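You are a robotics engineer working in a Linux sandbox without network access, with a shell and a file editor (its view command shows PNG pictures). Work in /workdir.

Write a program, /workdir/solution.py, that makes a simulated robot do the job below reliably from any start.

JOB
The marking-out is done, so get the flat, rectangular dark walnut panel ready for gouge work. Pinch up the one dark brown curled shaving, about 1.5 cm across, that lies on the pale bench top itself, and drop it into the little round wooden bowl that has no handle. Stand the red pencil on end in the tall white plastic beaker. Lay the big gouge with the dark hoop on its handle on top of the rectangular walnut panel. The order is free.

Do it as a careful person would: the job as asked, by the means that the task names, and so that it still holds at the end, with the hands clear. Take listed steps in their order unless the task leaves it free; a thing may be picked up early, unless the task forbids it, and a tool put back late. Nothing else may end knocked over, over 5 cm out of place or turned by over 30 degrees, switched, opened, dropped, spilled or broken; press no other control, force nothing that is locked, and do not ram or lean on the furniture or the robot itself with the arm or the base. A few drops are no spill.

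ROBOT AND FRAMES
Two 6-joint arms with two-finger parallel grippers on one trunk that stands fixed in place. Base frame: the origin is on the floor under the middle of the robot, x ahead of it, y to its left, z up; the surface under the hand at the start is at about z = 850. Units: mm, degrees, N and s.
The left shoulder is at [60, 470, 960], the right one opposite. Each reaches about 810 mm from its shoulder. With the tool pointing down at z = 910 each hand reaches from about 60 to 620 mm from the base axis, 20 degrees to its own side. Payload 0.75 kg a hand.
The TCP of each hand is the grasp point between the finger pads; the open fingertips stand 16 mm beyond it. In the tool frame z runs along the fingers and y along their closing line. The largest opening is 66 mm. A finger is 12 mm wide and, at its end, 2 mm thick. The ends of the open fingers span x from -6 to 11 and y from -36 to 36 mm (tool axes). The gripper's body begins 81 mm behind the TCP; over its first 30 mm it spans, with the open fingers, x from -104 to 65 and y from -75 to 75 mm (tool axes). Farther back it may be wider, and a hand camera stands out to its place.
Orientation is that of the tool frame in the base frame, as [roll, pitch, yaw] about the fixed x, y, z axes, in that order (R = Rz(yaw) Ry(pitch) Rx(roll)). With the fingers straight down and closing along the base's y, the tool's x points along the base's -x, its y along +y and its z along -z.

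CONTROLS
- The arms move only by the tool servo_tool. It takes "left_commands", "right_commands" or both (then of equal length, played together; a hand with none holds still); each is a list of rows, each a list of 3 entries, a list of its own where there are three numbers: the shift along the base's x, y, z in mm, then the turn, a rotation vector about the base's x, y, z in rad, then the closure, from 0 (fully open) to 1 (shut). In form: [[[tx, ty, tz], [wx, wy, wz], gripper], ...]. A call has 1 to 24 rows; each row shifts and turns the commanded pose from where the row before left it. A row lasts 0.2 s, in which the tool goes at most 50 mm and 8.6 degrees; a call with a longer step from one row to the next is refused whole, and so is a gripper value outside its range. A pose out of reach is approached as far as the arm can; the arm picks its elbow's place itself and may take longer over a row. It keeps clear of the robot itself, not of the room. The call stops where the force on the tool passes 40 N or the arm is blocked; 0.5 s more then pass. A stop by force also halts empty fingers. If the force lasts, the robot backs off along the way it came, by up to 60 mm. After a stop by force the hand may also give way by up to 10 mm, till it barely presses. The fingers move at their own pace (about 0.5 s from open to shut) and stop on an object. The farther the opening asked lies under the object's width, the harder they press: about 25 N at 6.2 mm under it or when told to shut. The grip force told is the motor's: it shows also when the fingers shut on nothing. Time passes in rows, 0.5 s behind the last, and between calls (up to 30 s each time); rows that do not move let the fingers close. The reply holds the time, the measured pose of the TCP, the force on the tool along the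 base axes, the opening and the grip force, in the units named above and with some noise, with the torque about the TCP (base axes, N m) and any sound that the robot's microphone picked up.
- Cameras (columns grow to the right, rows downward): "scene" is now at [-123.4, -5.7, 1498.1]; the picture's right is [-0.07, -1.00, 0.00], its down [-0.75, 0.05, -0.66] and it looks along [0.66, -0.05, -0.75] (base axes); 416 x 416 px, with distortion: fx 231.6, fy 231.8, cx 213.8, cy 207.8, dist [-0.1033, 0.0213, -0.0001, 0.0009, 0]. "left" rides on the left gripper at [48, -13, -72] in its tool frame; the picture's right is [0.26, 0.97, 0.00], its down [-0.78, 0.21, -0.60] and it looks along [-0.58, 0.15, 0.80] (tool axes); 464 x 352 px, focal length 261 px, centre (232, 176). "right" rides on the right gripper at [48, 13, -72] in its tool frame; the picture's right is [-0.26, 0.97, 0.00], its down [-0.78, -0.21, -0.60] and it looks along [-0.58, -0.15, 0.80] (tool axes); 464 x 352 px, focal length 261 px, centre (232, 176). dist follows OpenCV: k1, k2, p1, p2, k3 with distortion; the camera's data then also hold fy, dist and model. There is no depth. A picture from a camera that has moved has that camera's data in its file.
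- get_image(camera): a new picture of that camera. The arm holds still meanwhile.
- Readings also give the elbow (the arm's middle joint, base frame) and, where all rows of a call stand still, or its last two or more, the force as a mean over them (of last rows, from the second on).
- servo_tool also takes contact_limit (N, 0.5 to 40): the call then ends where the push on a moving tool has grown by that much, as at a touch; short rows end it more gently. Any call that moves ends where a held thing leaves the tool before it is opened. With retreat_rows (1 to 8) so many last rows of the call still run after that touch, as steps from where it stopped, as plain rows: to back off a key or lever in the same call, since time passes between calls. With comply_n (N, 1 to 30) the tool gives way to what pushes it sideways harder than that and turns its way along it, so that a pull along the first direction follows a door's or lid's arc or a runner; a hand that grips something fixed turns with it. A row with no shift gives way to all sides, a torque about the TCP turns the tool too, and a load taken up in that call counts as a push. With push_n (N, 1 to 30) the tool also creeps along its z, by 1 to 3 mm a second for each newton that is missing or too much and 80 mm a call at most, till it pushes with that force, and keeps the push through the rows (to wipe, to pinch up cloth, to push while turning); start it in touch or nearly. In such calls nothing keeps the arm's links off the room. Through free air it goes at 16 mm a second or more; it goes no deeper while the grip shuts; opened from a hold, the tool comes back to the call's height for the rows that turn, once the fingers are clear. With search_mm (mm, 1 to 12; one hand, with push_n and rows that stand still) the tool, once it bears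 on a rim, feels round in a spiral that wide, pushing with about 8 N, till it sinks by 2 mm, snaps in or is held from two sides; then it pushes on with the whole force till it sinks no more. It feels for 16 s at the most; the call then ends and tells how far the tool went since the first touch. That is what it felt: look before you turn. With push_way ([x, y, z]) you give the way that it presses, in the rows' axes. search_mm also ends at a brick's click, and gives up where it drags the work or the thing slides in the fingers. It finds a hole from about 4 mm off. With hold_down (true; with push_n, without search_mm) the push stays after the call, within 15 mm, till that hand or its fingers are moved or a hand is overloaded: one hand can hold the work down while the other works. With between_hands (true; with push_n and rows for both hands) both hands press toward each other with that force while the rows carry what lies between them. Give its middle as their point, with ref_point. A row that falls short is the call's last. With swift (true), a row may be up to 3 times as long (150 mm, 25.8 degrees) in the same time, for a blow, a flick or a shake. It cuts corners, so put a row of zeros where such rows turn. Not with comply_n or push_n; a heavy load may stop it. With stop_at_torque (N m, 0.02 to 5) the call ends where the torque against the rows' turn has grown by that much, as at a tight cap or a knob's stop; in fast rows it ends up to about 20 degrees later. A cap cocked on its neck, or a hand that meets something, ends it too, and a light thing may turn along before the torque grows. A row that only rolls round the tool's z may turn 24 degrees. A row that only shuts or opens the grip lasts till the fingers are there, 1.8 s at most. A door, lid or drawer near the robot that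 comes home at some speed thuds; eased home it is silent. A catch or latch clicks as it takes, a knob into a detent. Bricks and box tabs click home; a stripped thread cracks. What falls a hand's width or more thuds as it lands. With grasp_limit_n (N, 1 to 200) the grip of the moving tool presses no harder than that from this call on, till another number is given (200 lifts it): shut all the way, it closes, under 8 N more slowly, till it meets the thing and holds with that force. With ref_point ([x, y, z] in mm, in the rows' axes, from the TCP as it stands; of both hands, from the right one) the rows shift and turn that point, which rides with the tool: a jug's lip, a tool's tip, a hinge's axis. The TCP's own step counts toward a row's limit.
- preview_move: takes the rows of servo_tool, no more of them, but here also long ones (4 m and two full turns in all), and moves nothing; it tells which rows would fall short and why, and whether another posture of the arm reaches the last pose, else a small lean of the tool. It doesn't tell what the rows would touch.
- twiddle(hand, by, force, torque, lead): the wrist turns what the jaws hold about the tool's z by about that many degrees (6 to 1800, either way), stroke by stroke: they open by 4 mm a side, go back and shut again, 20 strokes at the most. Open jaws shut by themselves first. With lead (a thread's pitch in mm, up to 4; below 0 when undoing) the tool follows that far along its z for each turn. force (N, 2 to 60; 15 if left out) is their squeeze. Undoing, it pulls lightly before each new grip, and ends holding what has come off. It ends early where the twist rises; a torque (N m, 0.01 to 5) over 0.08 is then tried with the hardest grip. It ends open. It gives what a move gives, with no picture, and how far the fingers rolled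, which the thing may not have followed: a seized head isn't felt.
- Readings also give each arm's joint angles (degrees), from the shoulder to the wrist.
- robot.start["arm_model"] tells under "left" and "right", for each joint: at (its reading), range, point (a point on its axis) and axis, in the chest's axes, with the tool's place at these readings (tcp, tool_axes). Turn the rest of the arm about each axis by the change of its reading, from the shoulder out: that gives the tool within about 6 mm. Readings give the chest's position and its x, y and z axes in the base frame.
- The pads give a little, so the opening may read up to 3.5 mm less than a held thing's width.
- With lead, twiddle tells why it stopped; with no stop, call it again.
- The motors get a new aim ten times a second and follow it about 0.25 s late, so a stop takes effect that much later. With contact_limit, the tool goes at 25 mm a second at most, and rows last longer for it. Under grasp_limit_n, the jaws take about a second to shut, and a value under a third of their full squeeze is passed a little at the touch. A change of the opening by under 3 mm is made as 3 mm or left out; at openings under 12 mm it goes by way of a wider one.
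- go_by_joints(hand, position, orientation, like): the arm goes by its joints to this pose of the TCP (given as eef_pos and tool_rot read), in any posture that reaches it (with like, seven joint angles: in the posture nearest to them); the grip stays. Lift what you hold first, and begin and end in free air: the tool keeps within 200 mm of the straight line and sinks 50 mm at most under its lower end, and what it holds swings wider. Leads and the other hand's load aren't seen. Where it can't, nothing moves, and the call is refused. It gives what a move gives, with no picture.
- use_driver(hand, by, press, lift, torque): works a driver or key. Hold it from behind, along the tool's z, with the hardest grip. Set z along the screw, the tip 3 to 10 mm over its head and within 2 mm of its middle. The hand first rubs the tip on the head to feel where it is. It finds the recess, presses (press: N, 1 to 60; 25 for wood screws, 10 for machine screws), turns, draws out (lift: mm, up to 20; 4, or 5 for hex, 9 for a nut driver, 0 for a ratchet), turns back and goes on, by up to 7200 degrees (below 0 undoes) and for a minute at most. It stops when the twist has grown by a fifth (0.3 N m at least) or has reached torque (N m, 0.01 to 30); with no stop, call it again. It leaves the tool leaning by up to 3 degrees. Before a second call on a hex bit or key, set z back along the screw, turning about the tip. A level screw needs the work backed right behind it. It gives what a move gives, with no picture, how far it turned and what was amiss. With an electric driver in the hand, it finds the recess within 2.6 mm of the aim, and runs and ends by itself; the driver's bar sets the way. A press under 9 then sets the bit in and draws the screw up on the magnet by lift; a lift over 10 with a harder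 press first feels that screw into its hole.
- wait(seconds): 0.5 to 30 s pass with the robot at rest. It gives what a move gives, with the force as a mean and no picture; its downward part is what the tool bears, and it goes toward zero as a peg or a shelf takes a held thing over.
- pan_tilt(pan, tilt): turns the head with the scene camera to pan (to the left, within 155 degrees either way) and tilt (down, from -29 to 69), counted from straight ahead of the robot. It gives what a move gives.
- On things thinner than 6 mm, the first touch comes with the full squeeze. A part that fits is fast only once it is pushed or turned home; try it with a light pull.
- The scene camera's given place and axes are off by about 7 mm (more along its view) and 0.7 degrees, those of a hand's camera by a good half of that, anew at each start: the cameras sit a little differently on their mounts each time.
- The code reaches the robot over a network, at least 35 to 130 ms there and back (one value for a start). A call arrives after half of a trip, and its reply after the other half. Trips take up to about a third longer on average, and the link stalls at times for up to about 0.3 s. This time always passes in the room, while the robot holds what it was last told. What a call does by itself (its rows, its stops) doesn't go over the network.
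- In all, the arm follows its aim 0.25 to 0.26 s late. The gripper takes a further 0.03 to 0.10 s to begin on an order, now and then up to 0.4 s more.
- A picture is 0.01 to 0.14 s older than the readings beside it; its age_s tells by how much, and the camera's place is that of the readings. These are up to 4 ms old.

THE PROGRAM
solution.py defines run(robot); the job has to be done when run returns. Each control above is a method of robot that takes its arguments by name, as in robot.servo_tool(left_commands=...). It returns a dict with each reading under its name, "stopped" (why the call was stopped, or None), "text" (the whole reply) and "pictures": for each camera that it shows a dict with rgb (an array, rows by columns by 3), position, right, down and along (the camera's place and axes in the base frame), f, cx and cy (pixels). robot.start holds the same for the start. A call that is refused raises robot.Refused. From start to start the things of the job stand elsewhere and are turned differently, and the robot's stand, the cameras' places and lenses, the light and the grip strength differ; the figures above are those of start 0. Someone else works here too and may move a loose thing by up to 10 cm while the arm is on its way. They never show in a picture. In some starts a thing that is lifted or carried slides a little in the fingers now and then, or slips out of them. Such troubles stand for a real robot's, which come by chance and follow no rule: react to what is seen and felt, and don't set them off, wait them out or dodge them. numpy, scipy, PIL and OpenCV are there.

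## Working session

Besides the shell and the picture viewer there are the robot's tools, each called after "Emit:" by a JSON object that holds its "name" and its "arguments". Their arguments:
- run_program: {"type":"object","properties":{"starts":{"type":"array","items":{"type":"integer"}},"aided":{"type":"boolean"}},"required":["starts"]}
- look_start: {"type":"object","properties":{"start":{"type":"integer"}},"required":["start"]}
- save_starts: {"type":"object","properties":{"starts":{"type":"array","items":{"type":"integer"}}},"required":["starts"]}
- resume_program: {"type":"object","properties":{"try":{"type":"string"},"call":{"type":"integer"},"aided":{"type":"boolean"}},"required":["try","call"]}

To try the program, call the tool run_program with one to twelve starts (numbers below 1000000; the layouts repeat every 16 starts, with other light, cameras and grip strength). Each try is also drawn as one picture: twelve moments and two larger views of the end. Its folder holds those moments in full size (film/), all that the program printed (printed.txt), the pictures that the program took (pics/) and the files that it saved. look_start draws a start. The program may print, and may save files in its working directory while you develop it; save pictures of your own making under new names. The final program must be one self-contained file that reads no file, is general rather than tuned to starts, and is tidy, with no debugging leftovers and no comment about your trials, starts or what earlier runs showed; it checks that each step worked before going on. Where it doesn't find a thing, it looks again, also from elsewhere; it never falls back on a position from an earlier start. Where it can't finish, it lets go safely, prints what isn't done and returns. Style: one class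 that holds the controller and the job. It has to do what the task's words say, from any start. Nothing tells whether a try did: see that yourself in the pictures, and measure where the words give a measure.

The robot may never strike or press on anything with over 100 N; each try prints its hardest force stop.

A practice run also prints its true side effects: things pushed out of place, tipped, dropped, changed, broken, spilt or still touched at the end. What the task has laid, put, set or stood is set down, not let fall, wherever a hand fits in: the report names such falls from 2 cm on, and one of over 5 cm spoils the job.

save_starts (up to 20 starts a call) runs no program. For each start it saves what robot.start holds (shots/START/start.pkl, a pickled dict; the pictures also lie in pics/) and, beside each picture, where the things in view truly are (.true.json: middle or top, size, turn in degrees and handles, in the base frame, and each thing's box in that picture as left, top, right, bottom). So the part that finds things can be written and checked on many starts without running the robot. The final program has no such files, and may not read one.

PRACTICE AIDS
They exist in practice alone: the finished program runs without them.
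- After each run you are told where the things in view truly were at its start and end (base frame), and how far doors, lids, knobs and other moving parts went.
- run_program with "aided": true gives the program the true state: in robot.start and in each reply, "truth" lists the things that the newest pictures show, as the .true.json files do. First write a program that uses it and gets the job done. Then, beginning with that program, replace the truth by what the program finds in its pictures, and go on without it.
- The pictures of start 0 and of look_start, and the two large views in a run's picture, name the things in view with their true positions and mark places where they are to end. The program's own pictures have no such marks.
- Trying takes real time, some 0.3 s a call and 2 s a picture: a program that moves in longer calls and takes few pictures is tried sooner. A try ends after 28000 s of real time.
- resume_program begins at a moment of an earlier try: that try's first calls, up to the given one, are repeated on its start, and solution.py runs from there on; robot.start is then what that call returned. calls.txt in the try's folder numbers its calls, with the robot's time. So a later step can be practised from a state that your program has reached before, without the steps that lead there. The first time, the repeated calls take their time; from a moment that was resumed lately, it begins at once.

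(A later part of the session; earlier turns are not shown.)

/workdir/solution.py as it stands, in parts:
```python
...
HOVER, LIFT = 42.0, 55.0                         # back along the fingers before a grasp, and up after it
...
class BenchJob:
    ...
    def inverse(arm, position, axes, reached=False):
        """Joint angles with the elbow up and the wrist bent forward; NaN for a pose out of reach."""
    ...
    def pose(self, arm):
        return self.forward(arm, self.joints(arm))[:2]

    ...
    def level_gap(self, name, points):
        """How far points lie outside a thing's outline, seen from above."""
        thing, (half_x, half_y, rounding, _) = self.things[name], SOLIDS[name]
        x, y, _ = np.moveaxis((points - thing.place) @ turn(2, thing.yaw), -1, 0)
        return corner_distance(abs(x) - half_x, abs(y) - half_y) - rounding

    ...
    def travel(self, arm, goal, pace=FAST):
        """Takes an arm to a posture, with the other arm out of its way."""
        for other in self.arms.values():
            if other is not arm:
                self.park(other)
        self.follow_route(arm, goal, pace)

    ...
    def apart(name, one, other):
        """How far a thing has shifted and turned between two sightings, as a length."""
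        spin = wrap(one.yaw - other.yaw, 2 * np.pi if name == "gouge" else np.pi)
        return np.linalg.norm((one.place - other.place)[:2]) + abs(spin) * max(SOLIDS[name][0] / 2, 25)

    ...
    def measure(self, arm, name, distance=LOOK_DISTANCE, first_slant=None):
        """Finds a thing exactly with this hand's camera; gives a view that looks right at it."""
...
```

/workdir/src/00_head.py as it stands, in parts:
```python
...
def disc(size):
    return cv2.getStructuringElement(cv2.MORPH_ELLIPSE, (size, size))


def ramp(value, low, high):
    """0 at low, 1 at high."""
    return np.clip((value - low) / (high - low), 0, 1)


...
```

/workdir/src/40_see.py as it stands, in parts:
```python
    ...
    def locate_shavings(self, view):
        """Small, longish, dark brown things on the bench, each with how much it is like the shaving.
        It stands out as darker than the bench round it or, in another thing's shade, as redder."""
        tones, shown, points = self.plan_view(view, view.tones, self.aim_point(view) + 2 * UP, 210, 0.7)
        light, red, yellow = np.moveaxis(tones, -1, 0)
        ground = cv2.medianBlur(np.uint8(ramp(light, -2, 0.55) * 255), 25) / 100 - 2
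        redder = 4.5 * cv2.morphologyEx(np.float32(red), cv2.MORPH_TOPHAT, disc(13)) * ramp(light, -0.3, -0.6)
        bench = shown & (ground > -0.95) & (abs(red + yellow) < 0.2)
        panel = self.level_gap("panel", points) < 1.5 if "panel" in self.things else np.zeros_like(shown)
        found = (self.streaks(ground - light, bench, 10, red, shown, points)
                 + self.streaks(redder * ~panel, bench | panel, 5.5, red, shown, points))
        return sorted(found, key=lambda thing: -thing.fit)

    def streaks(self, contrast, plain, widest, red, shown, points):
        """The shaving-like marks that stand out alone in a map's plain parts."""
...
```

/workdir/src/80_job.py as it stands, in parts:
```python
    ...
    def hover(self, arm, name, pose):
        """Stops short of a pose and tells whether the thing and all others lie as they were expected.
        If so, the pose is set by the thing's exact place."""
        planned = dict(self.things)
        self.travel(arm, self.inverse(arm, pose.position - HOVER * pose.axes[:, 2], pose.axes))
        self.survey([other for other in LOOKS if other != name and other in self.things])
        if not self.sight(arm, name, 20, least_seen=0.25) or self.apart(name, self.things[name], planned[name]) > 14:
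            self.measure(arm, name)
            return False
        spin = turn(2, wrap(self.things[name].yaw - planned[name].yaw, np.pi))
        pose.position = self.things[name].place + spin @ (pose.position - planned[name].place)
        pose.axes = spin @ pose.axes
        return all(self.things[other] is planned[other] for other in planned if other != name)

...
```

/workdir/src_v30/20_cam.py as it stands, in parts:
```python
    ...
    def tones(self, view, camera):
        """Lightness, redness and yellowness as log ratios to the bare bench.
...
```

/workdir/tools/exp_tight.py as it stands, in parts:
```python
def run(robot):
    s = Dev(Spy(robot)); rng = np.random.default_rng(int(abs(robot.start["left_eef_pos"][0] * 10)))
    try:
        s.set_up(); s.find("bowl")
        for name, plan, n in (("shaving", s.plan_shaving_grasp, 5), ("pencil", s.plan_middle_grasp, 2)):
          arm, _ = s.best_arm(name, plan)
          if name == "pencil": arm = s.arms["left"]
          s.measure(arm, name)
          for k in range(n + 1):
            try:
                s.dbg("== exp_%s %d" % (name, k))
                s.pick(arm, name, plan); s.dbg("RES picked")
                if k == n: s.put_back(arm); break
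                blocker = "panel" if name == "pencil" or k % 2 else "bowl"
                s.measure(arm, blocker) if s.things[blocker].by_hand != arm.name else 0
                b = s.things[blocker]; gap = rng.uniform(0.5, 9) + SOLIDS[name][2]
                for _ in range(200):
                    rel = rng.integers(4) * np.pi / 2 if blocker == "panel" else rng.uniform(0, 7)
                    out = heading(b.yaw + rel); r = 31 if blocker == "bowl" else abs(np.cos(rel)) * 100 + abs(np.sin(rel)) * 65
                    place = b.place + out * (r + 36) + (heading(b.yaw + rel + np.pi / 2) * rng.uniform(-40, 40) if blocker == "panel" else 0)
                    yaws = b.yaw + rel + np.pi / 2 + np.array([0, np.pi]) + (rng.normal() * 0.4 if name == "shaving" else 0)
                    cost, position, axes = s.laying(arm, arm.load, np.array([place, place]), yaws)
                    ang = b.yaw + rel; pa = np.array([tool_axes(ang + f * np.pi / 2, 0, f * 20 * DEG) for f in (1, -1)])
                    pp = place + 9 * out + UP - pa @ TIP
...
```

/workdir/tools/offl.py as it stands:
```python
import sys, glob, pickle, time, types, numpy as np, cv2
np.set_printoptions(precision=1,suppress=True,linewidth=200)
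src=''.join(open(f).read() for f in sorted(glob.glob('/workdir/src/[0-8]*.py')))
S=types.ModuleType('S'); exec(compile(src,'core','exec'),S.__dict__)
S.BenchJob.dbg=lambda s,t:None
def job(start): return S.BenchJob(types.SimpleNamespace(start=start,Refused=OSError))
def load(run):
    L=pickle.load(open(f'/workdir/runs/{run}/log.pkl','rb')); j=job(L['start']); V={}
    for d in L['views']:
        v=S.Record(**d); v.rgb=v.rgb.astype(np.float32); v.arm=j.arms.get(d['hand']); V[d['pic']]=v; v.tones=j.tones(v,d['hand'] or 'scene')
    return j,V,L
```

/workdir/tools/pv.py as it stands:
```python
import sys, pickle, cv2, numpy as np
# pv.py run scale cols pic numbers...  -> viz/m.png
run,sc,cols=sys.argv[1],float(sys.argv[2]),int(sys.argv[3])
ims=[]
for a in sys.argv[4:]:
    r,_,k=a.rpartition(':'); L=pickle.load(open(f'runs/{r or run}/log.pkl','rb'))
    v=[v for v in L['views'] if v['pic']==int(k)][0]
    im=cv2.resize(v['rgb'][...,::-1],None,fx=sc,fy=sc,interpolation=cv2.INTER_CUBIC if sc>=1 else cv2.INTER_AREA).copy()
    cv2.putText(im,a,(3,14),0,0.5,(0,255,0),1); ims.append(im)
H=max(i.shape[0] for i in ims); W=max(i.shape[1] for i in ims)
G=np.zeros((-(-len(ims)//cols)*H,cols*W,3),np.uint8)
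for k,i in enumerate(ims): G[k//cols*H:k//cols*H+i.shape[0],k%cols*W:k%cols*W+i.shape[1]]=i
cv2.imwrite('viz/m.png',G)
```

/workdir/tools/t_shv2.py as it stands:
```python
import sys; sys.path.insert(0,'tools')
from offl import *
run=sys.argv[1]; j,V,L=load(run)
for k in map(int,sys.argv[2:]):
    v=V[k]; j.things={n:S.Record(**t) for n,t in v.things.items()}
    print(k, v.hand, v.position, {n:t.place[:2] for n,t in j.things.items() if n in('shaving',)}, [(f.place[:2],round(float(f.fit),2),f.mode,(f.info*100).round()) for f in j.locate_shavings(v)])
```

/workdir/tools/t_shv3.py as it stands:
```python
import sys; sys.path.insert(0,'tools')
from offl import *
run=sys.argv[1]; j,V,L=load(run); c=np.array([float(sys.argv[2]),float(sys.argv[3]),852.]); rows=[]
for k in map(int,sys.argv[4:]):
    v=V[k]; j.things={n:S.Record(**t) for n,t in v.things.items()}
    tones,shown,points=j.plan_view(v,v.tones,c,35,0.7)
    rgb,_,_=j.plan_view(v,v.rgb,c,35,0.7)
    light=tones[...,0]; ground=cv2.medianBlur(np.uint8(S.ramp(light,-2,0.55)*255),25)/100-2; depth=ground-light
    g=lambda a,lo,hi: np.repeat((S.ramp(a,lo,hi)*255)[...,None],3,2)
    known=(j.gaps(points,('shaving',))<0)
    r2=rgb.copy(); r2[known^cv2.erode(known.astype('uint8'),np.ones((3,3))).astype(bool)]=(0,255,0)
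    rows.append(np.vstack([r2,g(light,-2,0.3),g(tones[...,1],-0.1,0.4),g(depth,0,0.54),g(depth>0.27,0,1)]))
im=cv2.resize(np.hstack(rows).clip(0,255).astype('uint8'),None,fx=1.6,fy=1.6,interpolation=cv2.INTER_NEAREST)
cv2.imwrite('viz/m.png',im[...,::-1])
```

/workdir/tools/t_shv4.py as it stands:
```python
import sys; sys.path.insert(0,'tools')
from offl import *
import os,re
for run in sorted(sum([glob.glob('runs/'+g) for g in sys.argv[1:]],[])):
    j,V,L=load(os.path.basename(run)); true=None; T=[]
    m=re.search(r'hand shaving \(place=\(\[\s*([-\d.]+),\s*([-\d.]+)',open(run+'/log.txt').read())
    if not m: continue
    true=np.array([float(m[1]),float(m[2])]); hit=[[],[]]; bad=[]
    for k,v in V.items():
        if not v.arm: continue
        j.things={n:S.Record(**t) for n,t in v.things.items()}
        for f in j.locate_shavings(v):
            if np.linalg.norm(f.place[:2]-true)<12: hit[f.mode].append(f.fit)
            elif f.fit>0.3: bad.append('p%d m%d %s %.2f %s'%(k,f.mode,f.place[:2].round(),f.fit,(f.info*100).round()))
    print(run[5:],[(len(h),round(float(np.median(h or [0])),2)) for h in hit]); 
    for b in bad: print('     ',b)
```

```bash
cd /workdir; python - <<'E'
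p='tools/exp_tight.py'; s=open(p).read()
s=s.replace('''(("shaving", s.plan_shaving_grasp, 5), ("pencil", s.plan_middle_grasp, 2))''','''(("shaving", s.plan_shaving_grasp, 3), ("pencil", s.plan_middle_grasp, 2))''')
s=s.replace('''          s.measure(arm, name)
          for k''','''          s.measure(arm, "panel"); s.measure(arm, name)
          for k''')
s=s.replace('''blocker = "panel" if name == "pencil" or k % 2 else "bowl"''','''blocker = "panel"''')
s=s.replace('''                s.measure(arm, blocker) if s.things[blocker].by_hand != arm.name else 0
''','')
open(p,'w').write(s)
E
cat src/[0-8]*.py tools/dev_tail.py tools/exp_tight.py > solution.py; python -m py_compile solution.py
```

```text
(no output)
```

Emit:
{"name": "run_program", "arguments": {"starts": [4,9]}}

```text
start 4: the program ran to its end; ended at 407 s after 250 calls; force stops 0; side effects: none; picture: runs/031_start4/film.png
truly, at the start (base frame, mm): small wooden bowl middle [548.0, 317.0, 864.0], turned 45.0 degrees; pencil middle [347.0, -69.0, 854.0], turned 3.0 degrees; white plastic beaker middle [495.0, -273.0, 933.0], turned 151.0 degrees; hooped carving gouge middle [553.0, 107.0, 863.0], turned 86.0 degrees; walnut panel middle [367.0, 134.0, 861.0], turned -1.0 degrees
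truly, at the end (base frame, mm): small wooden bowl middle [548.0, 317.0, 864.0], turned 45.0 degrees; pencil middle [351.0, -64.0, 854.0], turned 4.0 degrees; white plastic beaker middle [495.0, -273.0, 933.0], turned 151.0 degrees; hooped carving gouge middle [553.0, 107.0, 863.0], turned 86.0 degrees; walnut panel middle [367.0, 134.0, 861.0], turned -1.0 degrees
truly, parts that move: sliding clamp jaw slides from -88 (shut) to 85 (open) mm: -0.5 at the start, -0.5 to -0.5 on the way, -0.5 at the end

start 9: the program ran to its end; ended at 685 s after 395 calls; force stops 0; side effects: none; picture: runs/031_start9/film.png
truly, at the start (base frame, mm): small wooden bowl middle [512.0, 346.0, 864.0], turned 52.0 degrees; pencil middle [278.0, -82.0, 854.0], turned -113.0 degrees; white plastic beaker middle [434.0, -345.0, 933.0], turned -113.0 degrees; hooped carving gouge middle [532.0, -95.0, 863.0], turned -89.0 degrees; walnut panel middle [420.0, 2.0, 861.0], turned 91.0 degrees; one-hand bar clamp middle [631.0, -315.0, 789.0], turned 10.0 degrees
truly, at the end (base frame, mm): small wooden bowl middle [512.0, 346.0, 864.0], turned 52.0 degrees; pencil middle [340.0, 23.0, 854.0], turned -83.0 degrees; white plastic beaker middle [434.0, -345.0, 933.0], turned -113.0 degrees; hooped carving gouge middle [532.0, -95.0, 863.0], turned -89.0 degrees; walnut panel middle [420.0, 2.0, 861.0], turned 91.0 degrees
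truly, parts that move: sliding clamp jaw slides from -88 (shut) to 85 (open) mm: -0.5 at the start, -0.5 to -0.5 on the way, -0.5 at the end
```

```bash
cd /workdir; for r in runs/031*; do echo $r; grep 'RES\|PRINT\|nudge\|grasp cost\|gripped\|STOP' $r/log.txt | cut -c1-150; done
```

```text
runs/031_start4
[18 p8 t36]   grasp cost 3.2 near ['panel']
[32 p10 t56]   gripped shaving width 3.8 force 5.9 off [-0.5 -0.3 -0.3] F [3.5, -2.8, 4.8]
[33 p10 t58] RES picked
[68 p12 t114] RES set shaving beside panel: surface gap 7.6 out [0. 1. 0.]
[68 p12 t114]   grasp cost inf near ['panel']
[73 p15 t124]   grasp cost inf near ['panel']
[78 p18 t134]   grasp cost inf near ['panel']
[83 p21 t143]   grasp cost inf near ['panel']
[83 p21 t143] RES error the left hand cannot take the shaving
[91 p23 t158]   grasp cost inf near ['panel']
[96 p26 t168]   grasp cost inf near ['panel']
[101 p29 t178]   grasp cost inf near ['panel']
[106 p32 t188]   grasp cost inf near ['panel']
[106 p32 t188] RES error the left hand cannot take the shaving
[114 p34 t204]   grasp cost inf near ['panel']
[119 p37 t214]   grasp cost inf near ['panel']
[124 p40 t224]   grasp cost inf near ['panel']
[129 p43 t234]   grasp cost inf near ['panel']
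[129 p43 t234] RES error the left hand cannot take the shaving
[148 p48 t272]   grasp cost 3.1 near []
[161 p50 t290]   gripped pencil width 6.2 force 22.3 off [0.5 1.1 1.1] F [-3.0, 9.2, 1.4]
[162 p50 t293] RES picked
[162 p50 t293] RES no place
[179 p50 t313]   grasp cost 3.1 near []
[192 p52 t329]   gripped pencil width 5.7 force 22.1 off [0.5 1.  1.5] F [-3.8, 12.9, 2.8]
[193 p52 t332] RES picked
[193 p52 t332] RES no place
[209 p52 t350]   grasp cost 3.0 near []
[214 p55 t356]   grasp cost 3.0 near []
[227 p57 t373]   gripped pencil width 5.7 force 22.1 off [0.4 0.7 0.9] F [2.3, -16.3, 6.6]
[228 p57 t376] RES picked
runs/031_start9
[23 p10 t47]   grasp cost 0.4 near []
[37 p12 t67]   gripped shaving width 3.8 force 3.8 off [-1.  -0.3 -0.4] F [2.3, -1.1, 7.9]
[38 p12 t70] RES picked
[82 p14 t150] RES set shaving beside panel: surface gap 8.8 out [-0.  1.  0.]
[82 p14 t150]   grasp cost 22.7 near ['panel']
[85 p16 t155]   nudge shaving cost 2.4 way [0.1 1.  0. ] gaps [(9.41)]
[101 p17 t183]   grasp cost 0.9 near []
[115 p19 t204]   gripped shaving width 3.8 force 5.2 off [ 0.2  1.1 -0.9] F [-3.2, 2.8, 2.4]
[116 p19 t207] RES picked
[153 p21 t259] RES set shaving beside panel: surface gap 0.4 out [-0.  1.  0.]
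[153 p21 t259]   grasp cost inf near ['panel']
[156 p23 t264]   nudge shaving cost 12.2 way [0. 1. 0.] gaps [(0.80)]
[173 p24 t292]   grasp cost 2.2 near []
[187 p26 t311]   gripped shaving width 3.8 force 5.8 off [ 0.   0.4 -0.9] F [1.8, -3.5, 5.9]
[188 p26 t314] RES picked
[224 p28 t365] RES set shaving beside panel: surface gap 4.9 out [-0.  1.  0.]
[224 p28 t365]   grasp cost 20.9 near ['panel']
[227 p30 t371]   nudge shaving cost 5.6 way [0.4 0.9 0. ] gaps [(5.01)]
[243 p31 t399]   grasp cost 1.0 near []
[258 p33 t419]   gripped shaving width 3.8 force 7.1 off [-0.4  0.4 -1.3] F [2.9, -1.1, 5.2]
[259 p33 t422] RES picked
[287 p36 t466]   grasp cost 1.4 near []
[302 p38 t488]   gripped pencil width 6.1 force 32.2 off [-1.3  0.1 -1.8] F [-8.8, 18.0, 0.2]
[303 p38 t491] RES picked
[338 p40 t547] RES set pencil beside panel: surface gap 5.8 out [-1. -0.  0.]
[338 p40 t547]   grasp cost inf near ['panel']
[343 p43 t561]   grasp cost inf near ['panel']
[348 p46 t573]   grasp cost inf near ['panel']
[353 p49 t585]   grasp cost inf near ['panel']
[353 p49 t585] RES error the left hand cannot take the pencil
[363 p51 t609]   grasp cost inf near ['panel']
[368 p54 t622]   grasp cost inf near ['panel']
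[373 p57 t634]   grasp cost inf near ['panel']
[378 p60 t646]   grasp cost inf near ['panel']
[378 p60 t646] RES error the left hand cannot take the pencil
```

```bash
cd /workdir; grep -v 'shift miss\|  step \|  head' runs/031_start4/log.txt | cut -c1-150 | sed -n 12,34p;  grep -v 'shift miss\|  step \|  head' runs/031_start9/log.txt | cut -c1-150 | grep -A14 'RES set pencil'; python tools/pv.py 031_start4 0.7 3 12 14 15 17 18 20
```

```text
[21 p10 t40]   hand shaving (place=([469.9, 219.9, 850. ]), yaw=(-2.46), fit=(1.0), mode=0, info=([ 1. ,  0.7,  2.8, 16.7,  0.1]))
[31 p10 t54]   eased 0.0 F [-2.5, -0.5, 3.3] xy [-0.3 -0.6]
[32 p10 t56]   gripped shaving width 3.8 force 5.9 off [-0.5 -0.3 -0.3] F [3.5, -2.8, 4.8]
[33 p10 t58] RES picked
[45 p10 t72]   eased 0.0 F [3.5, -3.2, 4.0] xy [2.2 0.5]
[50 p11 t80]   hand shaving (place=([350.3, 233.9, 850. ]), yaw=(-2.76), fit=(1.0), mode=0, info=([ 1. ,  0.6,  2.9, 15.8,  0.1]))
[62 p11 t101]   eased -0.0 F [-1.8, 0.6, 1.2] xy [0.8 0.9]
[68 p12 t114]   hand shaving (place=([349.3, 207.7, 850. ]), yaw=(2.98), fit=(1.0), mode=1, info=([ 1. ,  0.5,  2.5, 13.6,  0.1]))
[68 p12 t114] RES set shaving beside panel: surface gap 7.6 out [0. 1. 0.]
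[68 p12 t114] == exp_shaving 1
[68 p12 t114]   grasp cost inf near ['panel']
[71 p14 t119]   hand shaving False
[73 p15 t124]   hand shaving (place=([349.6, 207. , 850. ]), yaw=(3.00), fit=(0.36), mode=1, info=([ 0.9,  0.5,  2.6, 13.4,  0.1]))
[73 p15 t124]   grasp cost inf near ['panel']
[76 p17 t128]   hand shaving False
[78 p18 t134]   hand shaving (place=([349.4, 206.9, 850. ]), yaw=(2.99), fit=(0.94), mode=1, info=([ 1. ,  0.5,  2.5, 12.4,  0.1]))
[78 p18 t134]   grasp cost inf near ['panel']
[81 p20 t138]   hand shaving False
[83 p21 t143]   hand shaving (place=([349.5, 206.9, 850. ]), yaw=(2.99), fit=(0.76), mode=1, info=([ 1. ,  0.4,  2.5, 13.2,  0.1]))
[83 p21 t143]   grasp cost inf near ['panel']
[83 p21 t143] RES error the left hand cannot take the shaving
[91 p23 t158]   hand shaving (place=([349.8, 206.5, 850. ]), yaw=(3.00), fit=(0.96), mode=1, info=([ 1. ,  0.5,  2.5, 12.7,  0.1]))
[91 p23 t158] == exp_shaving 2
[338 p40 t547] RES set pencil beside panel: surface gap 5.8 out [-1. -0.  0.]
[338 p40 t547] == exp_pencil 1
[338 p40 t547]   grasp cost inf near ['panel']
[341 p42 t553]   hand pencil ('NOT', (fit=(0.12), place=([324.3,  16.3, 850. ]), yaw=(1.69), seen=(0.79)))
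[343 p43 t561]   hand pencil (fit=(0.62), place=([326.3,  19.3, 850. ]), yaw=(1.67), seen=(1.0))
[343 p43 t561]   grasp cost inf near ['panel']
[346 p45 t567]   hand pencil (fit=(0.22), place=([323.3,  44.3, 850. ]), yaw=(1.64), seen=(0.57))
[348 p46 t573]   hand pencil (fit=(0.65), place=([326.3,  18.3, 850. ]), yaw=(1.67), seen=(1.0))
[348 p46 t573]   grasp cost inf near ['panel']
[351 p48 t579]   hand pencil (fit=(0.20), place=([322.3,  46.3, 850. ]), yaw=(1.65), seen=(0.55))
[353 p49 t585]   hand pencil (fit=(0.68), place=([327.3,  16.3, 850. ]), yaw=(1.67), seen=(0.99))
[353 p49 t585]   grasp cost inf near ['panel']
[353 p49 t585] RES error the left hand cannot take the pencil
[363 p51 t609]   hand pencil (fit=(0.61), place=([326.3,  19.3, 850. ]), yaw=(1.67), seen=(1.0))
[363 p51 t609] == exp_pencil 2
```

View /workdir/viz/m.png

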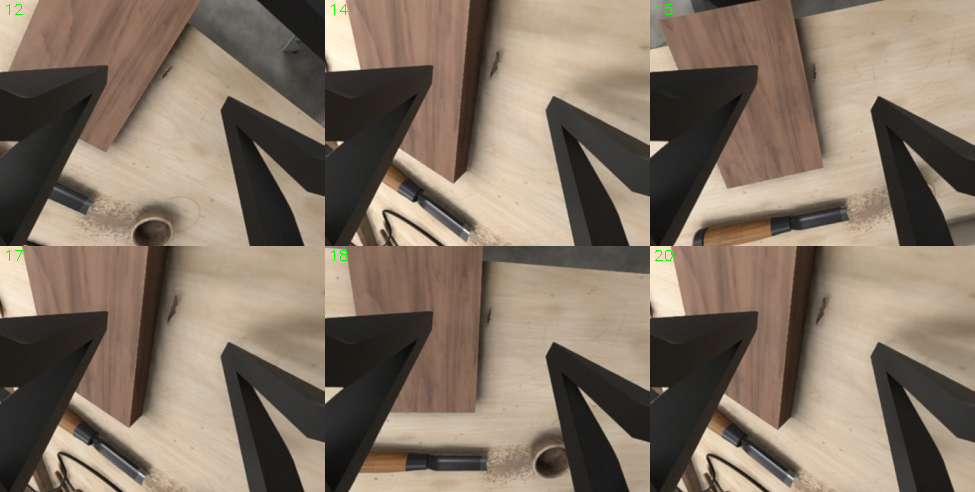

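```bash
cd /workdir; python - <<'E'
p='tools/t_shv3.py'; s=open(p).read()
s=s.replace("g(depth,0,0.54),g(depth>0.27,0,1)","g(depth>0.27,0,1),g(4.5*cv2.morphologyEx(np.float32(tones[...,1]), cv2.MORPH_TOPHAT, S.disc(13))*S.ramp(light,-0.3,-0.6),0,0.54)")
open(p,'w').write(s)
E
python tools/t_shv3.py 031_start4 349.5 207 12 14 15 17 18 20; python tools/t_shv2.py 031_start4 14 17 20
```

```text
14 left [315.8 266.9 971.4] {'shaving': array([349.3, 207.7])} [(array([486.4, 179.7]), 0.22, 1, array([  91.,   46.,  396., 1217.,   10.])), (array([486.3, 180.3]), 0.16, 0, array([  86.,   83.,  582., 1939.,   21.]))]
17 left [316.1 264.6 970.7] {'shaving': array([349.6, 207. ])} [(array([485.4, 180. ]), 0.34, 1, array([  94.,   50.,  412., 1318.,   10.])), (array([485.9, 180.8]), 0.17, 0, array([  86.,   85.,  571., 1967.,   22.]))]
20 left [315.5 265.1 970. ] {'shaving': array([349.4, 206.9])} [(array([486.1, 180.7]), 0.16, 0, array([  86.,   82.,  590., 2006.,   22.]))]
```

View /workdir/viz/m.png

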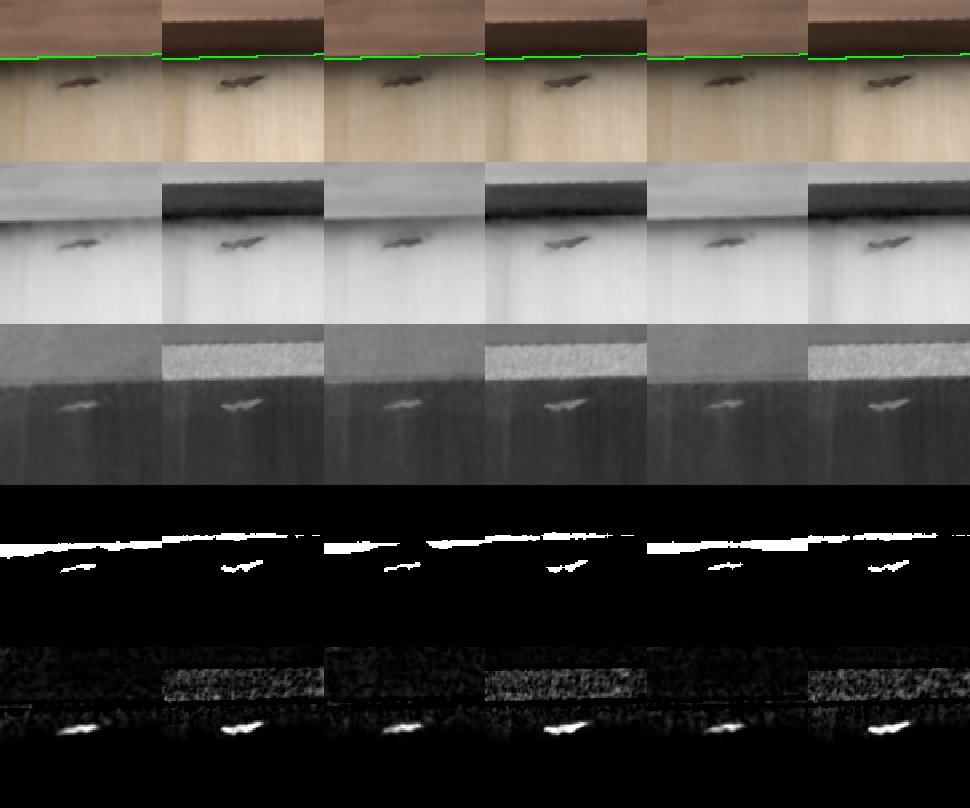

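```bash
cd /workdir; python - <<'E'
p='src/40_see.py'; s=open(p).read()
s=s.replace('''        panel = self.level_gap("panel", points) < 1.5 if "panel" in self.things else np.zeros_like(shown)
''','''        from_panel = self.level_gap("panel", points) if "panel" in self.things else np.inf
''').replace("self.streaks(redder * ~panel, bench | panel, 5.5","self.streaks(redder * (from_panel > 1.5), bench | (from_panel < 7), 5.5")
open(p,'w').write(s)
p='src/80_job.py'; s=open(p).read()
s=s.replace('''        planned = dict(self.things)
        self.travel(arm, self.inverse(arm, pose.position - HOVER * pose.axes[:, 2], pose.axes))
''','''        planned, posture = dict(self.things), self.inverse(arm, pose.position - HOVER * pose.axes[:, 2], pose.axes)
        self.travel(arm, posture)
''').replace('''            self.measure(arm, name)
            return False
        spin''','''            self.measure(arm, name)
            if self.apart(name, self.things[name], planned[name]) > 6:
                return False
            self.travel(arm, posture)
        spin''')
open(p,'w').write(s)
E
python tools/t_shv2.py 031_start4 12 14 15 17 18 20 | sed 's/array//g' | cut -c1-200;  python tools/t_shv2.py 030_start4 23 24 27 29 30| sed 's/array//g' | cut -c1-200
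python tools/t_shv4.py '023*' '026*' '024*' > /tmp/o.txt; grep -c ' m1 ' /tmp/o.txt;  grep -v ' p[1-5] \|\] 0.[34]\| m0 ' /tmp/o.txt | awk '/^0/{h=$0;next} {if(h)print h; h=""; print}' | head -50
cat src/[0-8]*.py tools/dev_tail.py tools/exp_tight.py > solution.py; python -m py_compile solution.py
```

```text
12 left [ 355.   180.5 1083.2] {'shaving': ([349.5, 204.9])} [(([349.3, 207.7]), 1.0, 1, ([ 100.,   53.,  250., 1363.,    9.])), (([349.3, 207.7]), 0.74, 0, ([  97.,   45.,  222., 1508.,   10.]))]
14 left [315.8 266.9 971.4] {'shaving': ([349.3, 207.7])} [(([349.1, 207.3]), 0.82, 1, ([ 100.,   57.,  324., 1650.,   11.])), (([486.4, 179.7]), 0.47, 1, ([ 100.,   46.,  396., 1217.,   10.])), (([48
15 left [ 337.2  186.  1083.3] {'shaving': ([349.3, 207.7])} [(([349.6, 207. ]), 0.97, 1, ([ 100.,   49.,  256., 1338.,    9.])), (([477.7,  53.4]), 0.22, 0, ([100.,  42., 364., 694.,  10.])), (([348.
17 left [316.1 264.6 970.7] {'shaving': ([349.6, 207. ])} [(([349.3, 207.3]), 0.86, 1, ([ 100.,   62.,  312., 1609.,   12.])), (([485.4, 180. ]), 0.5, 1, ([ 100.,   50.,  412., 1318.,   10.])), (([485
18 left [ 342.6  183.  1084. ] {'shaving': ([349.6, 207. ])} [(([349.4, 206.9]), 0.95, 1, ([ 100.,   49.,  249., 1241.,    9.])), (([348.6, 207.1]), 0.58, 0, ([  97.,   41.,  222., 1425.,    9.]))]
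20 left [315.5 265.1 970. ] {'shaving': ([349.4, 206.9])} [(([349.2, 207.3]), 0.82, 1, ([ 100.,   60.,  326., 1639.,   12.])), (([486.3, 180. ]), 0.22, 1, ([ 100.,   47.,  483., 1211.,   10.])), (([48
23 left [ 304.7  210.2 1080.4] {'shaving': ([352.4, 201.3])} [(([352.6, 201.8]), 1.0, 1, ([ 100.,   50.,  255., 1470.,    9.]))]
24 left [ 305.4  212.1 1080.9] {} [(([352.8, 202. ]), 0.98, 1, ([ 100.,   50.,  230., 1374.,    9.]))]
27 left [ 304.6  210.3 1081.3] {} [(([353., 202.]), 0.96, 1, ([ 100.,   49.,  248., 1523.,    9.]))]
29 left [ 336.3  245.9 1081.5] {'shaving': ([352.4, 201.4])} [(([353.5, 202.1]), 1.0, 1, ([ 100.,   54.,  237., 1174.,    8.]))]
30 left [ 305.8  212.5 1079.6] {} [(([353.2, 201.9]), 0.91, 1, ([ 100.,   48.,  256., 1454.,    8.]))]
35
023_start203 [(4, 1.0), (4, 1.0)]
      p29 m1 [367. 172.] 0.56 [  96.   43.  177. 1092.   16.]
      p29 m1 [369. 161.] 0.54 [  95.   45.  219. 1188.    6.]
024_start213 [(8, 1.0), (8, 1.0)]
      p15 m1 [388. 443.] 1.00 [ 100.   54.  197. 1209.   10.]
      p16 m1 [388. 443.] 1.00 [ 100.   50.  166. 1252.   10.]
      p18 m1 [388. 443.] 1.00 [ 100.   72.  252. 1447.   14.]
024_start220 [(4, 1.0), (4, 1.0)]
      p18 m1 [205. -77.] 0.50 [  91.   62.  199. 1377.   18.]
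```

Emit:
{"name": "run_program", "arguments": {"starts": [4,9]}}

```text
start 4: the program ran to its end; ended at 251 s after 125 calls; force stops 0; side effects: walnut curl is still touched; picture: runs/032_start4/film.png
truly, at the start (base frame, mm): small wooden bowl middle [548.0, 317.0, 864.0], turned 45.0 degrees; pencil middle [347.0, -69.0, 854.0], turned 3.0 degrees; white plastic beaker middle [495.0, -273.0, 933.0], turned 151.0 degrees; hooped carving gouge middle [553.0, 107.0, 863.0], turned 86.0 degrees; walnut panel middle [367.0, 134.0, 861.0], turned -1.0 degrees
truly, at the end (base frame, mm): small wooden bowl middle [548.0, 317.0, 864.0], turned 45.0 degrees; pencil middle [347.0, -69.0, 854.0], turned 3.0 degrees; white plastic beaker middle [495.0, -273.0, 933.0], turned 151.0 degrees; hooped carving gouge middle [553.0, 107.0, 863.0], turned 86.0 degrees; walnut panel middle [367.0, 134.0, 861.0], turned -1.0 degrees; clamp release lever middle [614.0, -277.0, 779.0], turned to -0.0 degrees (shut 0.0, open 18.0); one-hand bar clamp middle [681.0, -265.0, 789.0], turned 10.0 degrees; sliding clamp jaw middle [646.0, -271.0, 770.0], slid to -0.5 (shut -88.0, open 85.0); vice handle middle [714.0, -604.0, 868.0], turned to 3734.0 degrees (shut 0.0, open 6300.0)
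truly, parts that move: sliding clamp jaw slides from -88 (shut) to 85 (open) mm: -0.5 at the start, -0.5 to -0.5 on the way, -0.5 at the end; clamp release lever turns from 0 (shut) to 18 (open) degrees: -0 at the start, -0 to -0 on the way, -0 at the end; vice handle turns from 0 (shut) to 6300 (open) degrees: 3734 at the start, 3734 to 3734 on the way, 3734 at the end; vice jaw slides from 0 (shut) to 70 (open) mm: 41.5 at the start, 41.5 to 41.5 on the way, 41.5 at the end; clamp trigger turns from 0 (shut) to 18 (open) degrees: -0 at the start, -0 to -0 on the way, -0 at the end
handling of the above exception, another exception occurred:

Traceback (most recent call last):
  File "solution.py", line 1530, in run
    s.dbg("RES error %s" % e); s.recover(); s.measure(arm, name)
                                            ~~~~~~~~~^^^^^^^^^^^
  File "solution.py", line 1136, in measure
    self.search(name)
    ~~~~~~~~~~~^^^^^^
  File "solution.py", line 1117, in search
    raise LookupError("the %s is not to be found" % name)
LookupError: the shaving is not to be found

start 9: the program ran to its end; ended at 691 s after 418 calls; force stops 0; side effects: none; picture: runs/032_start9/film.png
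truly, at the start (base frame, mm): small wooden bowl middle [512.0, 346.0, 864.0], turned 52.0 degrees; pencil middle [278.0, -82.0, 854.0], turned -113.0 degrees; white plastic beaker middle [434.0, -345.0, 933.0], turned -113.0 degrees; hooped carving gouge middle [532.0, -95.0, 863.0], turned -89.0 degrees; walnut panel middle [420.0, 2.0, 861.0], turned 91.0 degrees; one-hand bar clamp middle [631.0, -315.0, 789.0], turned 10.0 degrees
truly, at the end (base frame, mm): curled shaving middle [386.0, 142.0, 853.0], turned -20.0 degrees; small wooden bowl middle [512.0, 346.0, 864.0], turned 52.0 degrees; pencil middle [343.0, 22.0, 854.0], turned -83.0 degrees; white plastic beaker middle [434.0, -345.0, 933.0], turned -113.0 degrees; hooped carving gouge middle [532.0, -95.0, 863.0], turned -89.0 degrees; walnut panel middle [420.0, 2.0, 861.0], turned 91.0 degrees
truly, parts that move: sliding clamp jaw slides from -88 (shut) to 85 (open) mm: -0.5 at the start, -0.5 to -0.5 on the way, -0.5 at the end
```

```bash
cd /workdir; for r in runs/032*; do echo $r; grep 'RES\|PRINT\|nudge\|grasp cost\|gripped\|STOP\|False\|NOT' $r/log.txt | cut -c1-130; done
```

```text
runs/032_start4
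[18 p8 t37]   grasp cost 2.7 near ['panel']
   STOP {'left_eef_pos': [470.5, 235.3, 865.9], 'left_wrist_force': [-6.4, 4.5, -3.1], 'left_mean force': [-5.67, 3.23, 2.87], 'le
[33 p10 t60] RES error stopped in row 3 (left hand): the held thing left the tool; the commanded pose is now the measured one
[43 p12 t79]   hand shaving False
[45 p13 t84]   hand shaving False
[47 p14 t87]   hand shaving False
[49 p15 t90]   hand shaving False
[51 p16 t93]   hand shaving False
[53 p17 t96]   hand shaving False
[55 p18 t101]   hand shaving False
[57 p19 t106]   hand shaving False
[59 p20 t112]   hand shaving False
[61 p21 t117]   hand shaving False
[75 p26 t152]   hand shaving False
[77 p27 t154]   hand shaving False
[80 p28 t159]   hand shaving False
[82 p29 t162]   hand shaving False
[85 p30 t167]   hand shaving False
[87 p31 t170]   hand shaving False
[90 p32 t178]   hand shaving False
[92 p33 t181]   hand shaving False
[94 p34 t184]   hand shaving False
[96 p35 t188]   hand shaving False
[98 p36 t191]   hand shaving False
[100 p37 t196]   hand shaving False
[102 p38 t202]   hand shaving False
[104 p39 t208]   hand shaving False
[106 p40 t213]   hand shaving False
[112 p41 t229]   hand shaving False
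[114 p42 t232]   hand shaving False
[117 p43 t237]   hand shaving False
[120 p44 t242]   hand shaving False
[123 p45 t247]   hand shaving False
[125 p46 t251]   hand shaving False
PRINT handling of the above exception, another exception occurred:
    s.dbg("RES error %s" % e); s.recover(); s.measure(arm, name)
runs/032_start9
[14 p6 t28]   hand shaving False
[16 p7 t31]   hand shaving False
[23 p10 t47]   grasp cost 0.4 near []
[37 p12 t67]   gripped shaving width 3.8 force 5.4 off [ 0.1  0.7 -0.1] F [-4.5, 2.0, 0.7]
[38 p12 t70] RES picked
[78 p14 t144] RES set shaving beside panel: surface gap 9.3 out [-0.  1.  0.]
[78 p14 t144]   grasp cost 25.9 near ['panel']
[81 p16 t149]   nudge shaving cost 2.1 way [0.1 1.  0. ] gaps [(9.53)]
[99 p17 t179]   grasp cost 1.4 near []
[114 p19 t200]   gripped shaving width 3.8 force 5.2 off [-1.9 -1.  -1.2] F [-5.3, 6.0, 2.2]
[115 p19 t203] RES picked
[155 p21 t277] RES set shaving beside panel: surface gap 0.0 out [-0.  1.  0.]
[155 p21 t277]   grasp cost inf near ['panel']
[158 p23 t281]   nudge shaving cost 12.9 way [-0.1  1.   0. ] gaps [(0.50)]
[175 p24 t310]   grasp cost 1.9 near []
[178 p26 t314]   grasp cost 1.8 near []
[193 p28 t335]   gripped shaving width 3.8 force 5.1 off [ 0.2 -1.1 -0.7] F [2.2, -1.7, 2.4]
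[194 p28 t338] RES picked
[230 p30 t389] RES set shaving beside panel: surface gap 4.0 out [-0.  1.  0.]
[230 p30 t389]   grasp cost inf near ['panel']
[233 p32 t394]   grasp cost inf near ['panel']
[236 p34 t398]   nudge shaving cost 7.0 way [0.3 1.  0. ] gaps [(3.66)]
[252 p35 t425]   grasp cost 1.0 near []
[266 p37 t444]   gripped shaving width 2.9 force 31.8 off [ 0.2  0.9 -0.6] F [7.6, -7.7, 7.7]
[267 p37 t447] RES picked
[297 p40 t492]   grasp cost 1.4 near []
[312 p42 t516]   gripped pencil width 0.0 force 25.1 off [-0.7  0.3  9.8] F [-1.2, 0.0, -4.5]
[312 p42 t516] RES error the pencil is not in the fingers
[325 p44 t545]   grasp cost 1.4 near []
[340 p46 t568]   gripped pencil width 5.4 force 32.1 off [-0.2 -1.  -0.7] F [6.7, -13.9, 6.3]
[341 p46 t571] RES picked
[375 p48 t626] RES set pencil beside panel: surface gap 0.4 out [-1. -0.  0.]
[375 p48 t626]   grasp cost inf near ['panel']
[380 p51 t639]   grasp cost 5.7 near ['panel']
[394 p53 t660]   gripped pencil width 6.6 force 32.0 off [-0.4 -0.3 -0.5] F [-0.9, 0.0, 1.7]
[395 p53 t663] RES picked
```

```bash
cd /workdir; sed -n '/grasp cost/,/hand shaving False/p' runs/032_start4/log.txt | grep -v '  head' | cut -c1-260 | head -40; python tools/pv.py 032_start4 0.9 3 10 12 13 17 27 46
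```

```text
[18 p8 t37]   grasp cost 2.7 near ['panel']
[22 p10 t45]   hand shaving (place=([469.3, 219.8, 850. ]), yaw=(-2.45), fit=(1.0), mode=0, info=([ 1. ,  0.6,  3. , 16.8,  0.1]))
[24 p10 t51]   shift miss [0.7 0.8 1.5]
[25 p10 t53]   shift miss [-0.9  0.4 -1. ]
[26 p10 t54]   step 4.5 at 2.6 F [4.4, -3.5, 5.9] xy [0.5 1.6]
[27 p10 t54]   step 3.0 at 1.4 F [4.6, -2.8, 5.0] xy [-0.  2.]
[28 p10 t55]   step 1.5 at 0.3 F [4.6, -3.5, 5.7] xy [-0.   2.3]
[29 p10 t56]   step 0.0 at -0.4 F [3.0, -2.7, 6.1] xy [-0.1  2. ]
[30 p10 t57]   step -1.5 at -0.8 F [2.3, -2.4, 9.4] xy [-0.1  2.1]
[31 p10 t58]   step -3.0 at -0.8 F [3.6, -2.9, 11.0] xy [-0.  2.]
[32 p10 t58]   eased 0.0 F [-3.7, 0.9, 3.1] xy [-0.1  2.1]
   STOP {'left_eef_pos': [470.5, 235.3, 865.9], 'left_wrist_force': [-6.4, 4.5, -3.1], 'left_mean force': [-5.67, 3.23, 2.87], 'left_width': 1.9, 'left_finger_force': 0.1, 'right_eef_pos': [281.8, -500.5, 1155.8], 'right_wrist_force': [3.4, -0.1, 4.1], 'right_
[33 p10 t60] RES error stopped in row 3 (left hand): the held thing left the tool; the commanded pose is now the measured one
[34 p10 t62]   shift miss [-5.6  1.  -9.8]
[43 p12 t79]   hand shaving False
```

View /workdir/viz/m.png

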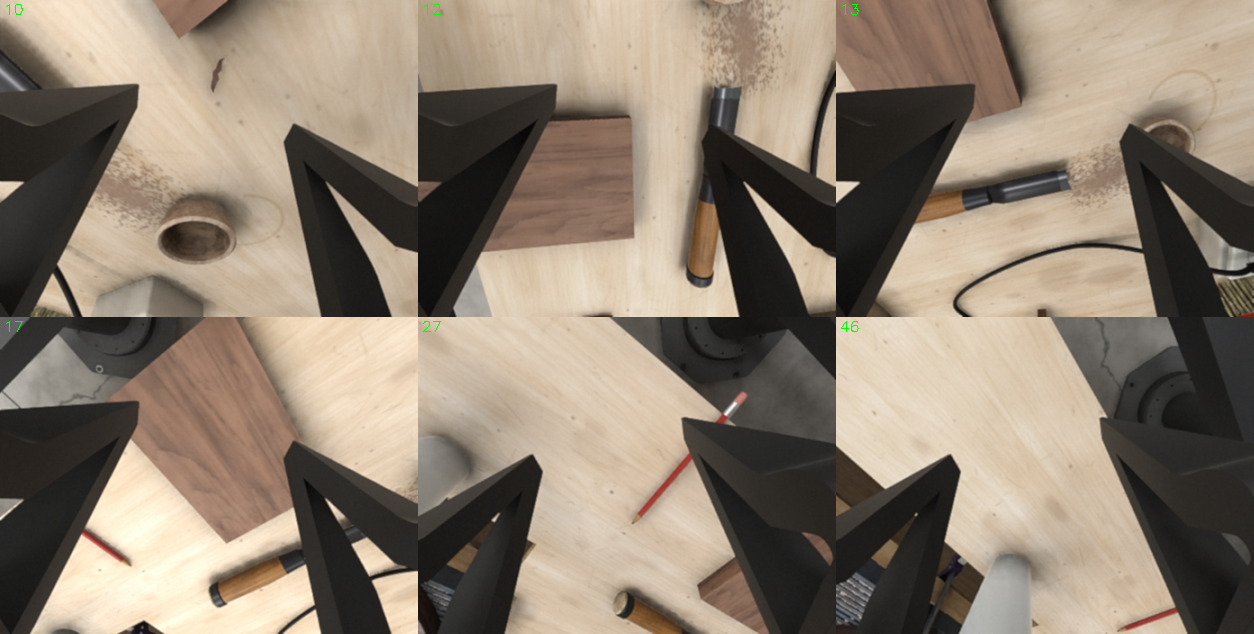

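```bash
cd /workdir; ls runs/032_start4 runs/032_start4/film; sed -n 28,45p runs/032_start4/calls.txt | cut -c1-200
```

```text
runs/032_start4:
calls.txt
film
film.png
log.pkl
log.txt
pics
printed.txt
solution.py

runs/032_start4/film:
00_0s.png
01_19s.png
02_45s.png
03_51s.png
04_69s.png
05_84s.png
06_106s.png
07_132s.png
08_158s.png
09_178s.png
10_213s.png
11_251s.png
28 55.3 s servo_tool
29 56.0 s servo_tool
30 56.8 s servo_tool
31 57.6 s servo_tool
32 58.3 s servo_tool
33 59.9 s servo_tool
34 62.2 s servo_tool
35 63.8 s servo_tool
36 68.5 s servo_tool
37 69.7 s servo_tool
38 70.5 s go_by_joints
39 71.3 s go_by_joints
40 71.3 s get_image
41 76.2 s servo_tool
42 79.4 s servo_tool
43 79.4 s get_image
44 84.4 s servo_tool
45 84.4 s get_image
```

View /workdir/runs/032_start4/film.png

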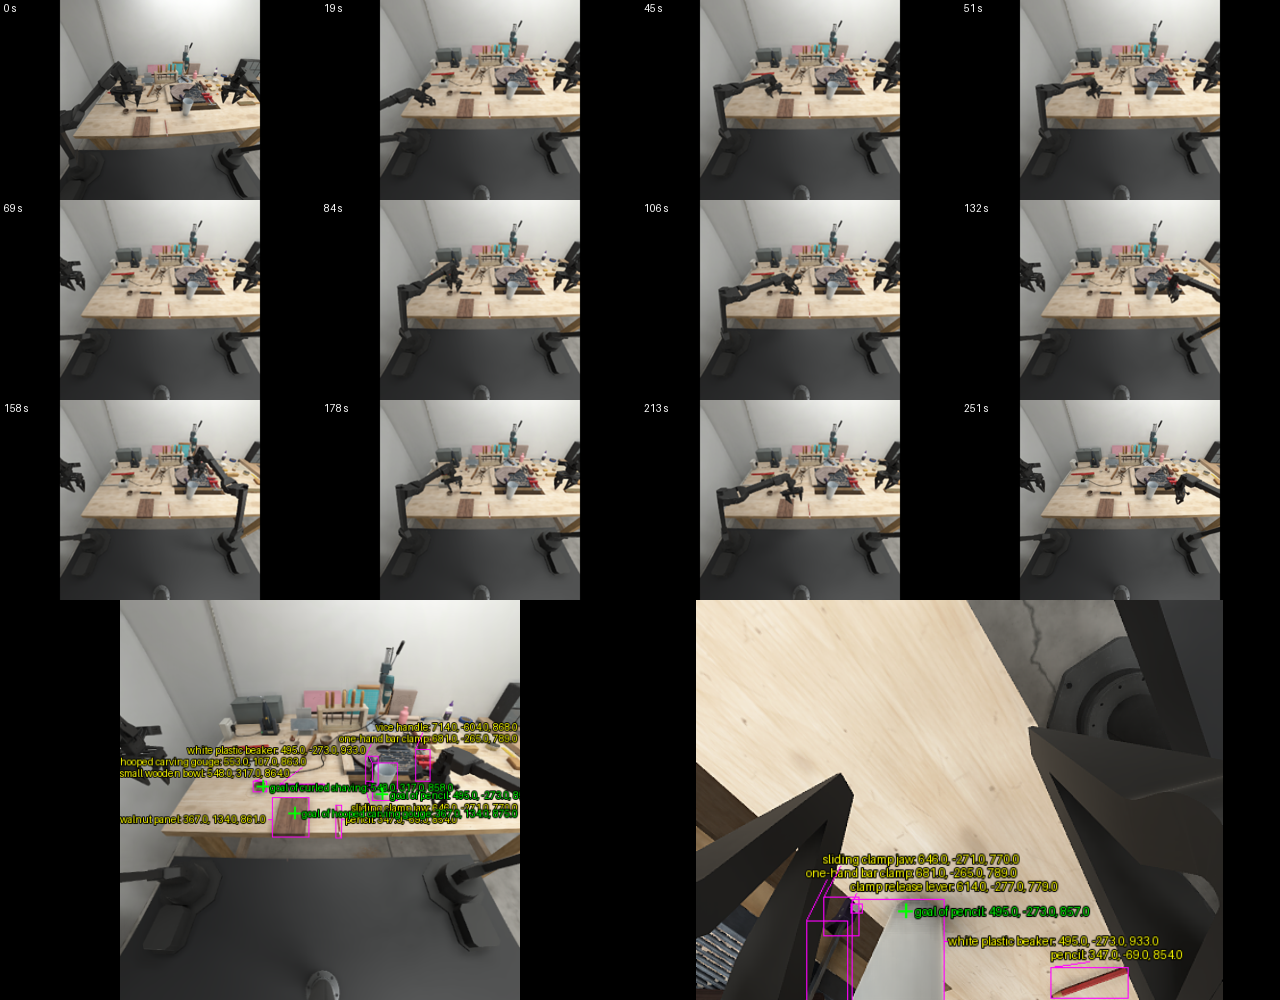

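```bash
cd /workdir; ls tools; for r in runs/0[0-3]*; do grep -H -o 'PINCHES = {"shaving": [0-9.]*' $r/solution.py 2>/dev/null; done | sed 's/_start[0-9]*//' | uniq -c | awk '{print $2,$NF}' | tr '\n' ' ' | sed 's#runs/##g; s#/solution.py:PINCHES##g'; echo; grep -h 'gripped shaving' runs/0{1[89],2,3}*/log.txt | awk '{print $7, $9}' | sort -n | awk '{w[$1]++; f[$1]=f[$1]" "$2} END{for(k in w) print k, w[k], substr(f[k],1,150)}' | sort -n; grep -B3 'left the tool' runs/0{1[89],2,3}*/log.txt | grep -B0 eased | cut -c1-120
```

```text
build.sh
cal1.py
cal2.py
cal3.py
dev_tail.py
exp_grip.py
exp_pinch.py
exp_rake.py
exp_tight.py
fing.py
fing2.py
fric.py
grid.py
gview.py
kin.py
lags.py
lay.py
mkexp.sh
mont.py
offl.py
pp.py
probe_base.py
pv.py
resume.sh
sum.py
t_anchor.py
t_anchor2.py
t_bowl.py
t_bowl_view.py
t_cal.py
t_cast.py
t_cramp.py
t_expo.py
t_gain.py
t_geo.py
t_gview.py
t_held.py
t_hue.py
t_hue2.py
t_inbowl.py
t_inside.py
t_pinch.py
t_plan.py
t_scene.py
t_shav.py
t_shv2.py
t_shv3.py
t_shv4.py
t_streak.py
t_streak2.py
t_tone.py
023 2.6 024 2.6 026 2.6 027 2.6 028 2.6 029 2.6 030 2.6 031 2.6 032 2.6 
0.0 2  0.9 2.4
2.9 1  31.8
3.0 5  15.1 22.9 23.9 33.1 33.3
3.1 1  16.8
3.2 2  17.8 20.3
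3.4 4  14.6 16.8 17.3 17.4
3.5 5  13.8 14.0 14.4 17.5 9.4
3.7 6  6.1 6.2 7.2 7.3 7.5 9.4
3.8 19  3.8 3.8 5.1 5.2 5.2 5.4 5.4 5.5 5.5 5.6 5.8 5.9 6.8 6.9 7.0 7.1 7.2 9.4 9.5
3.9 5  4.2 4.4 5.7 6.1 6.6
4.0 5  3.5 5.0 6.4 6.8 6.9
4.2 1  4.8
4.5 1  8.6
4.6 3  8.1 8.3 8.5
runs/018_start100/log.txt-[121 p27 t243]   eased 0.0 F [-1.0, 1.3, 5.1] xy [ 0.6 -0.4]
--
runs/018_start97/log.txt-[38 p13 t68]   eased 0.0 F [1.0, -1.8, 4.4] xy [-0.5 -1. ]
--
runs/021_start104/log.txt-[307 p23 t462]   eased 0.2 F [-1.9, -0.1, 4.4] xy [0.7 0.1]
--
runs/021_start97/log.txt-[244 p22 t340]   eased 0.1 F [-0.2, -0.3, 6.1] xy [-0.1  0.3]
--
runs/022_start96/log.txt-[66 p10 t96]   eased -0.0 F [-2.2, 1.3, 5.1] xy [-0.5  1.1]
--
runs/022_start99/log.txt-[148 p15 t201]   eased 0.0 F [-1.1, 1.1, 7.8] xy [-0.9 -0.3]
--
runs/023_start203/log.txt-[127 p26 t259]   eased 0.1 F [-8.8, -16.3, 2.2] xy [-1.4  0.7]
--
runs/024_start213/log.txt-[36 p12 t63]   eased 0.1 F [0.0, -1.6, 7.0] xy [0.6 0.7]
--
runs/032_start4/log.txt-[32 p10 t58]   eased 0.0 F [-3.7, 0.9, 3.1] xy [-0.1  2.1]
```

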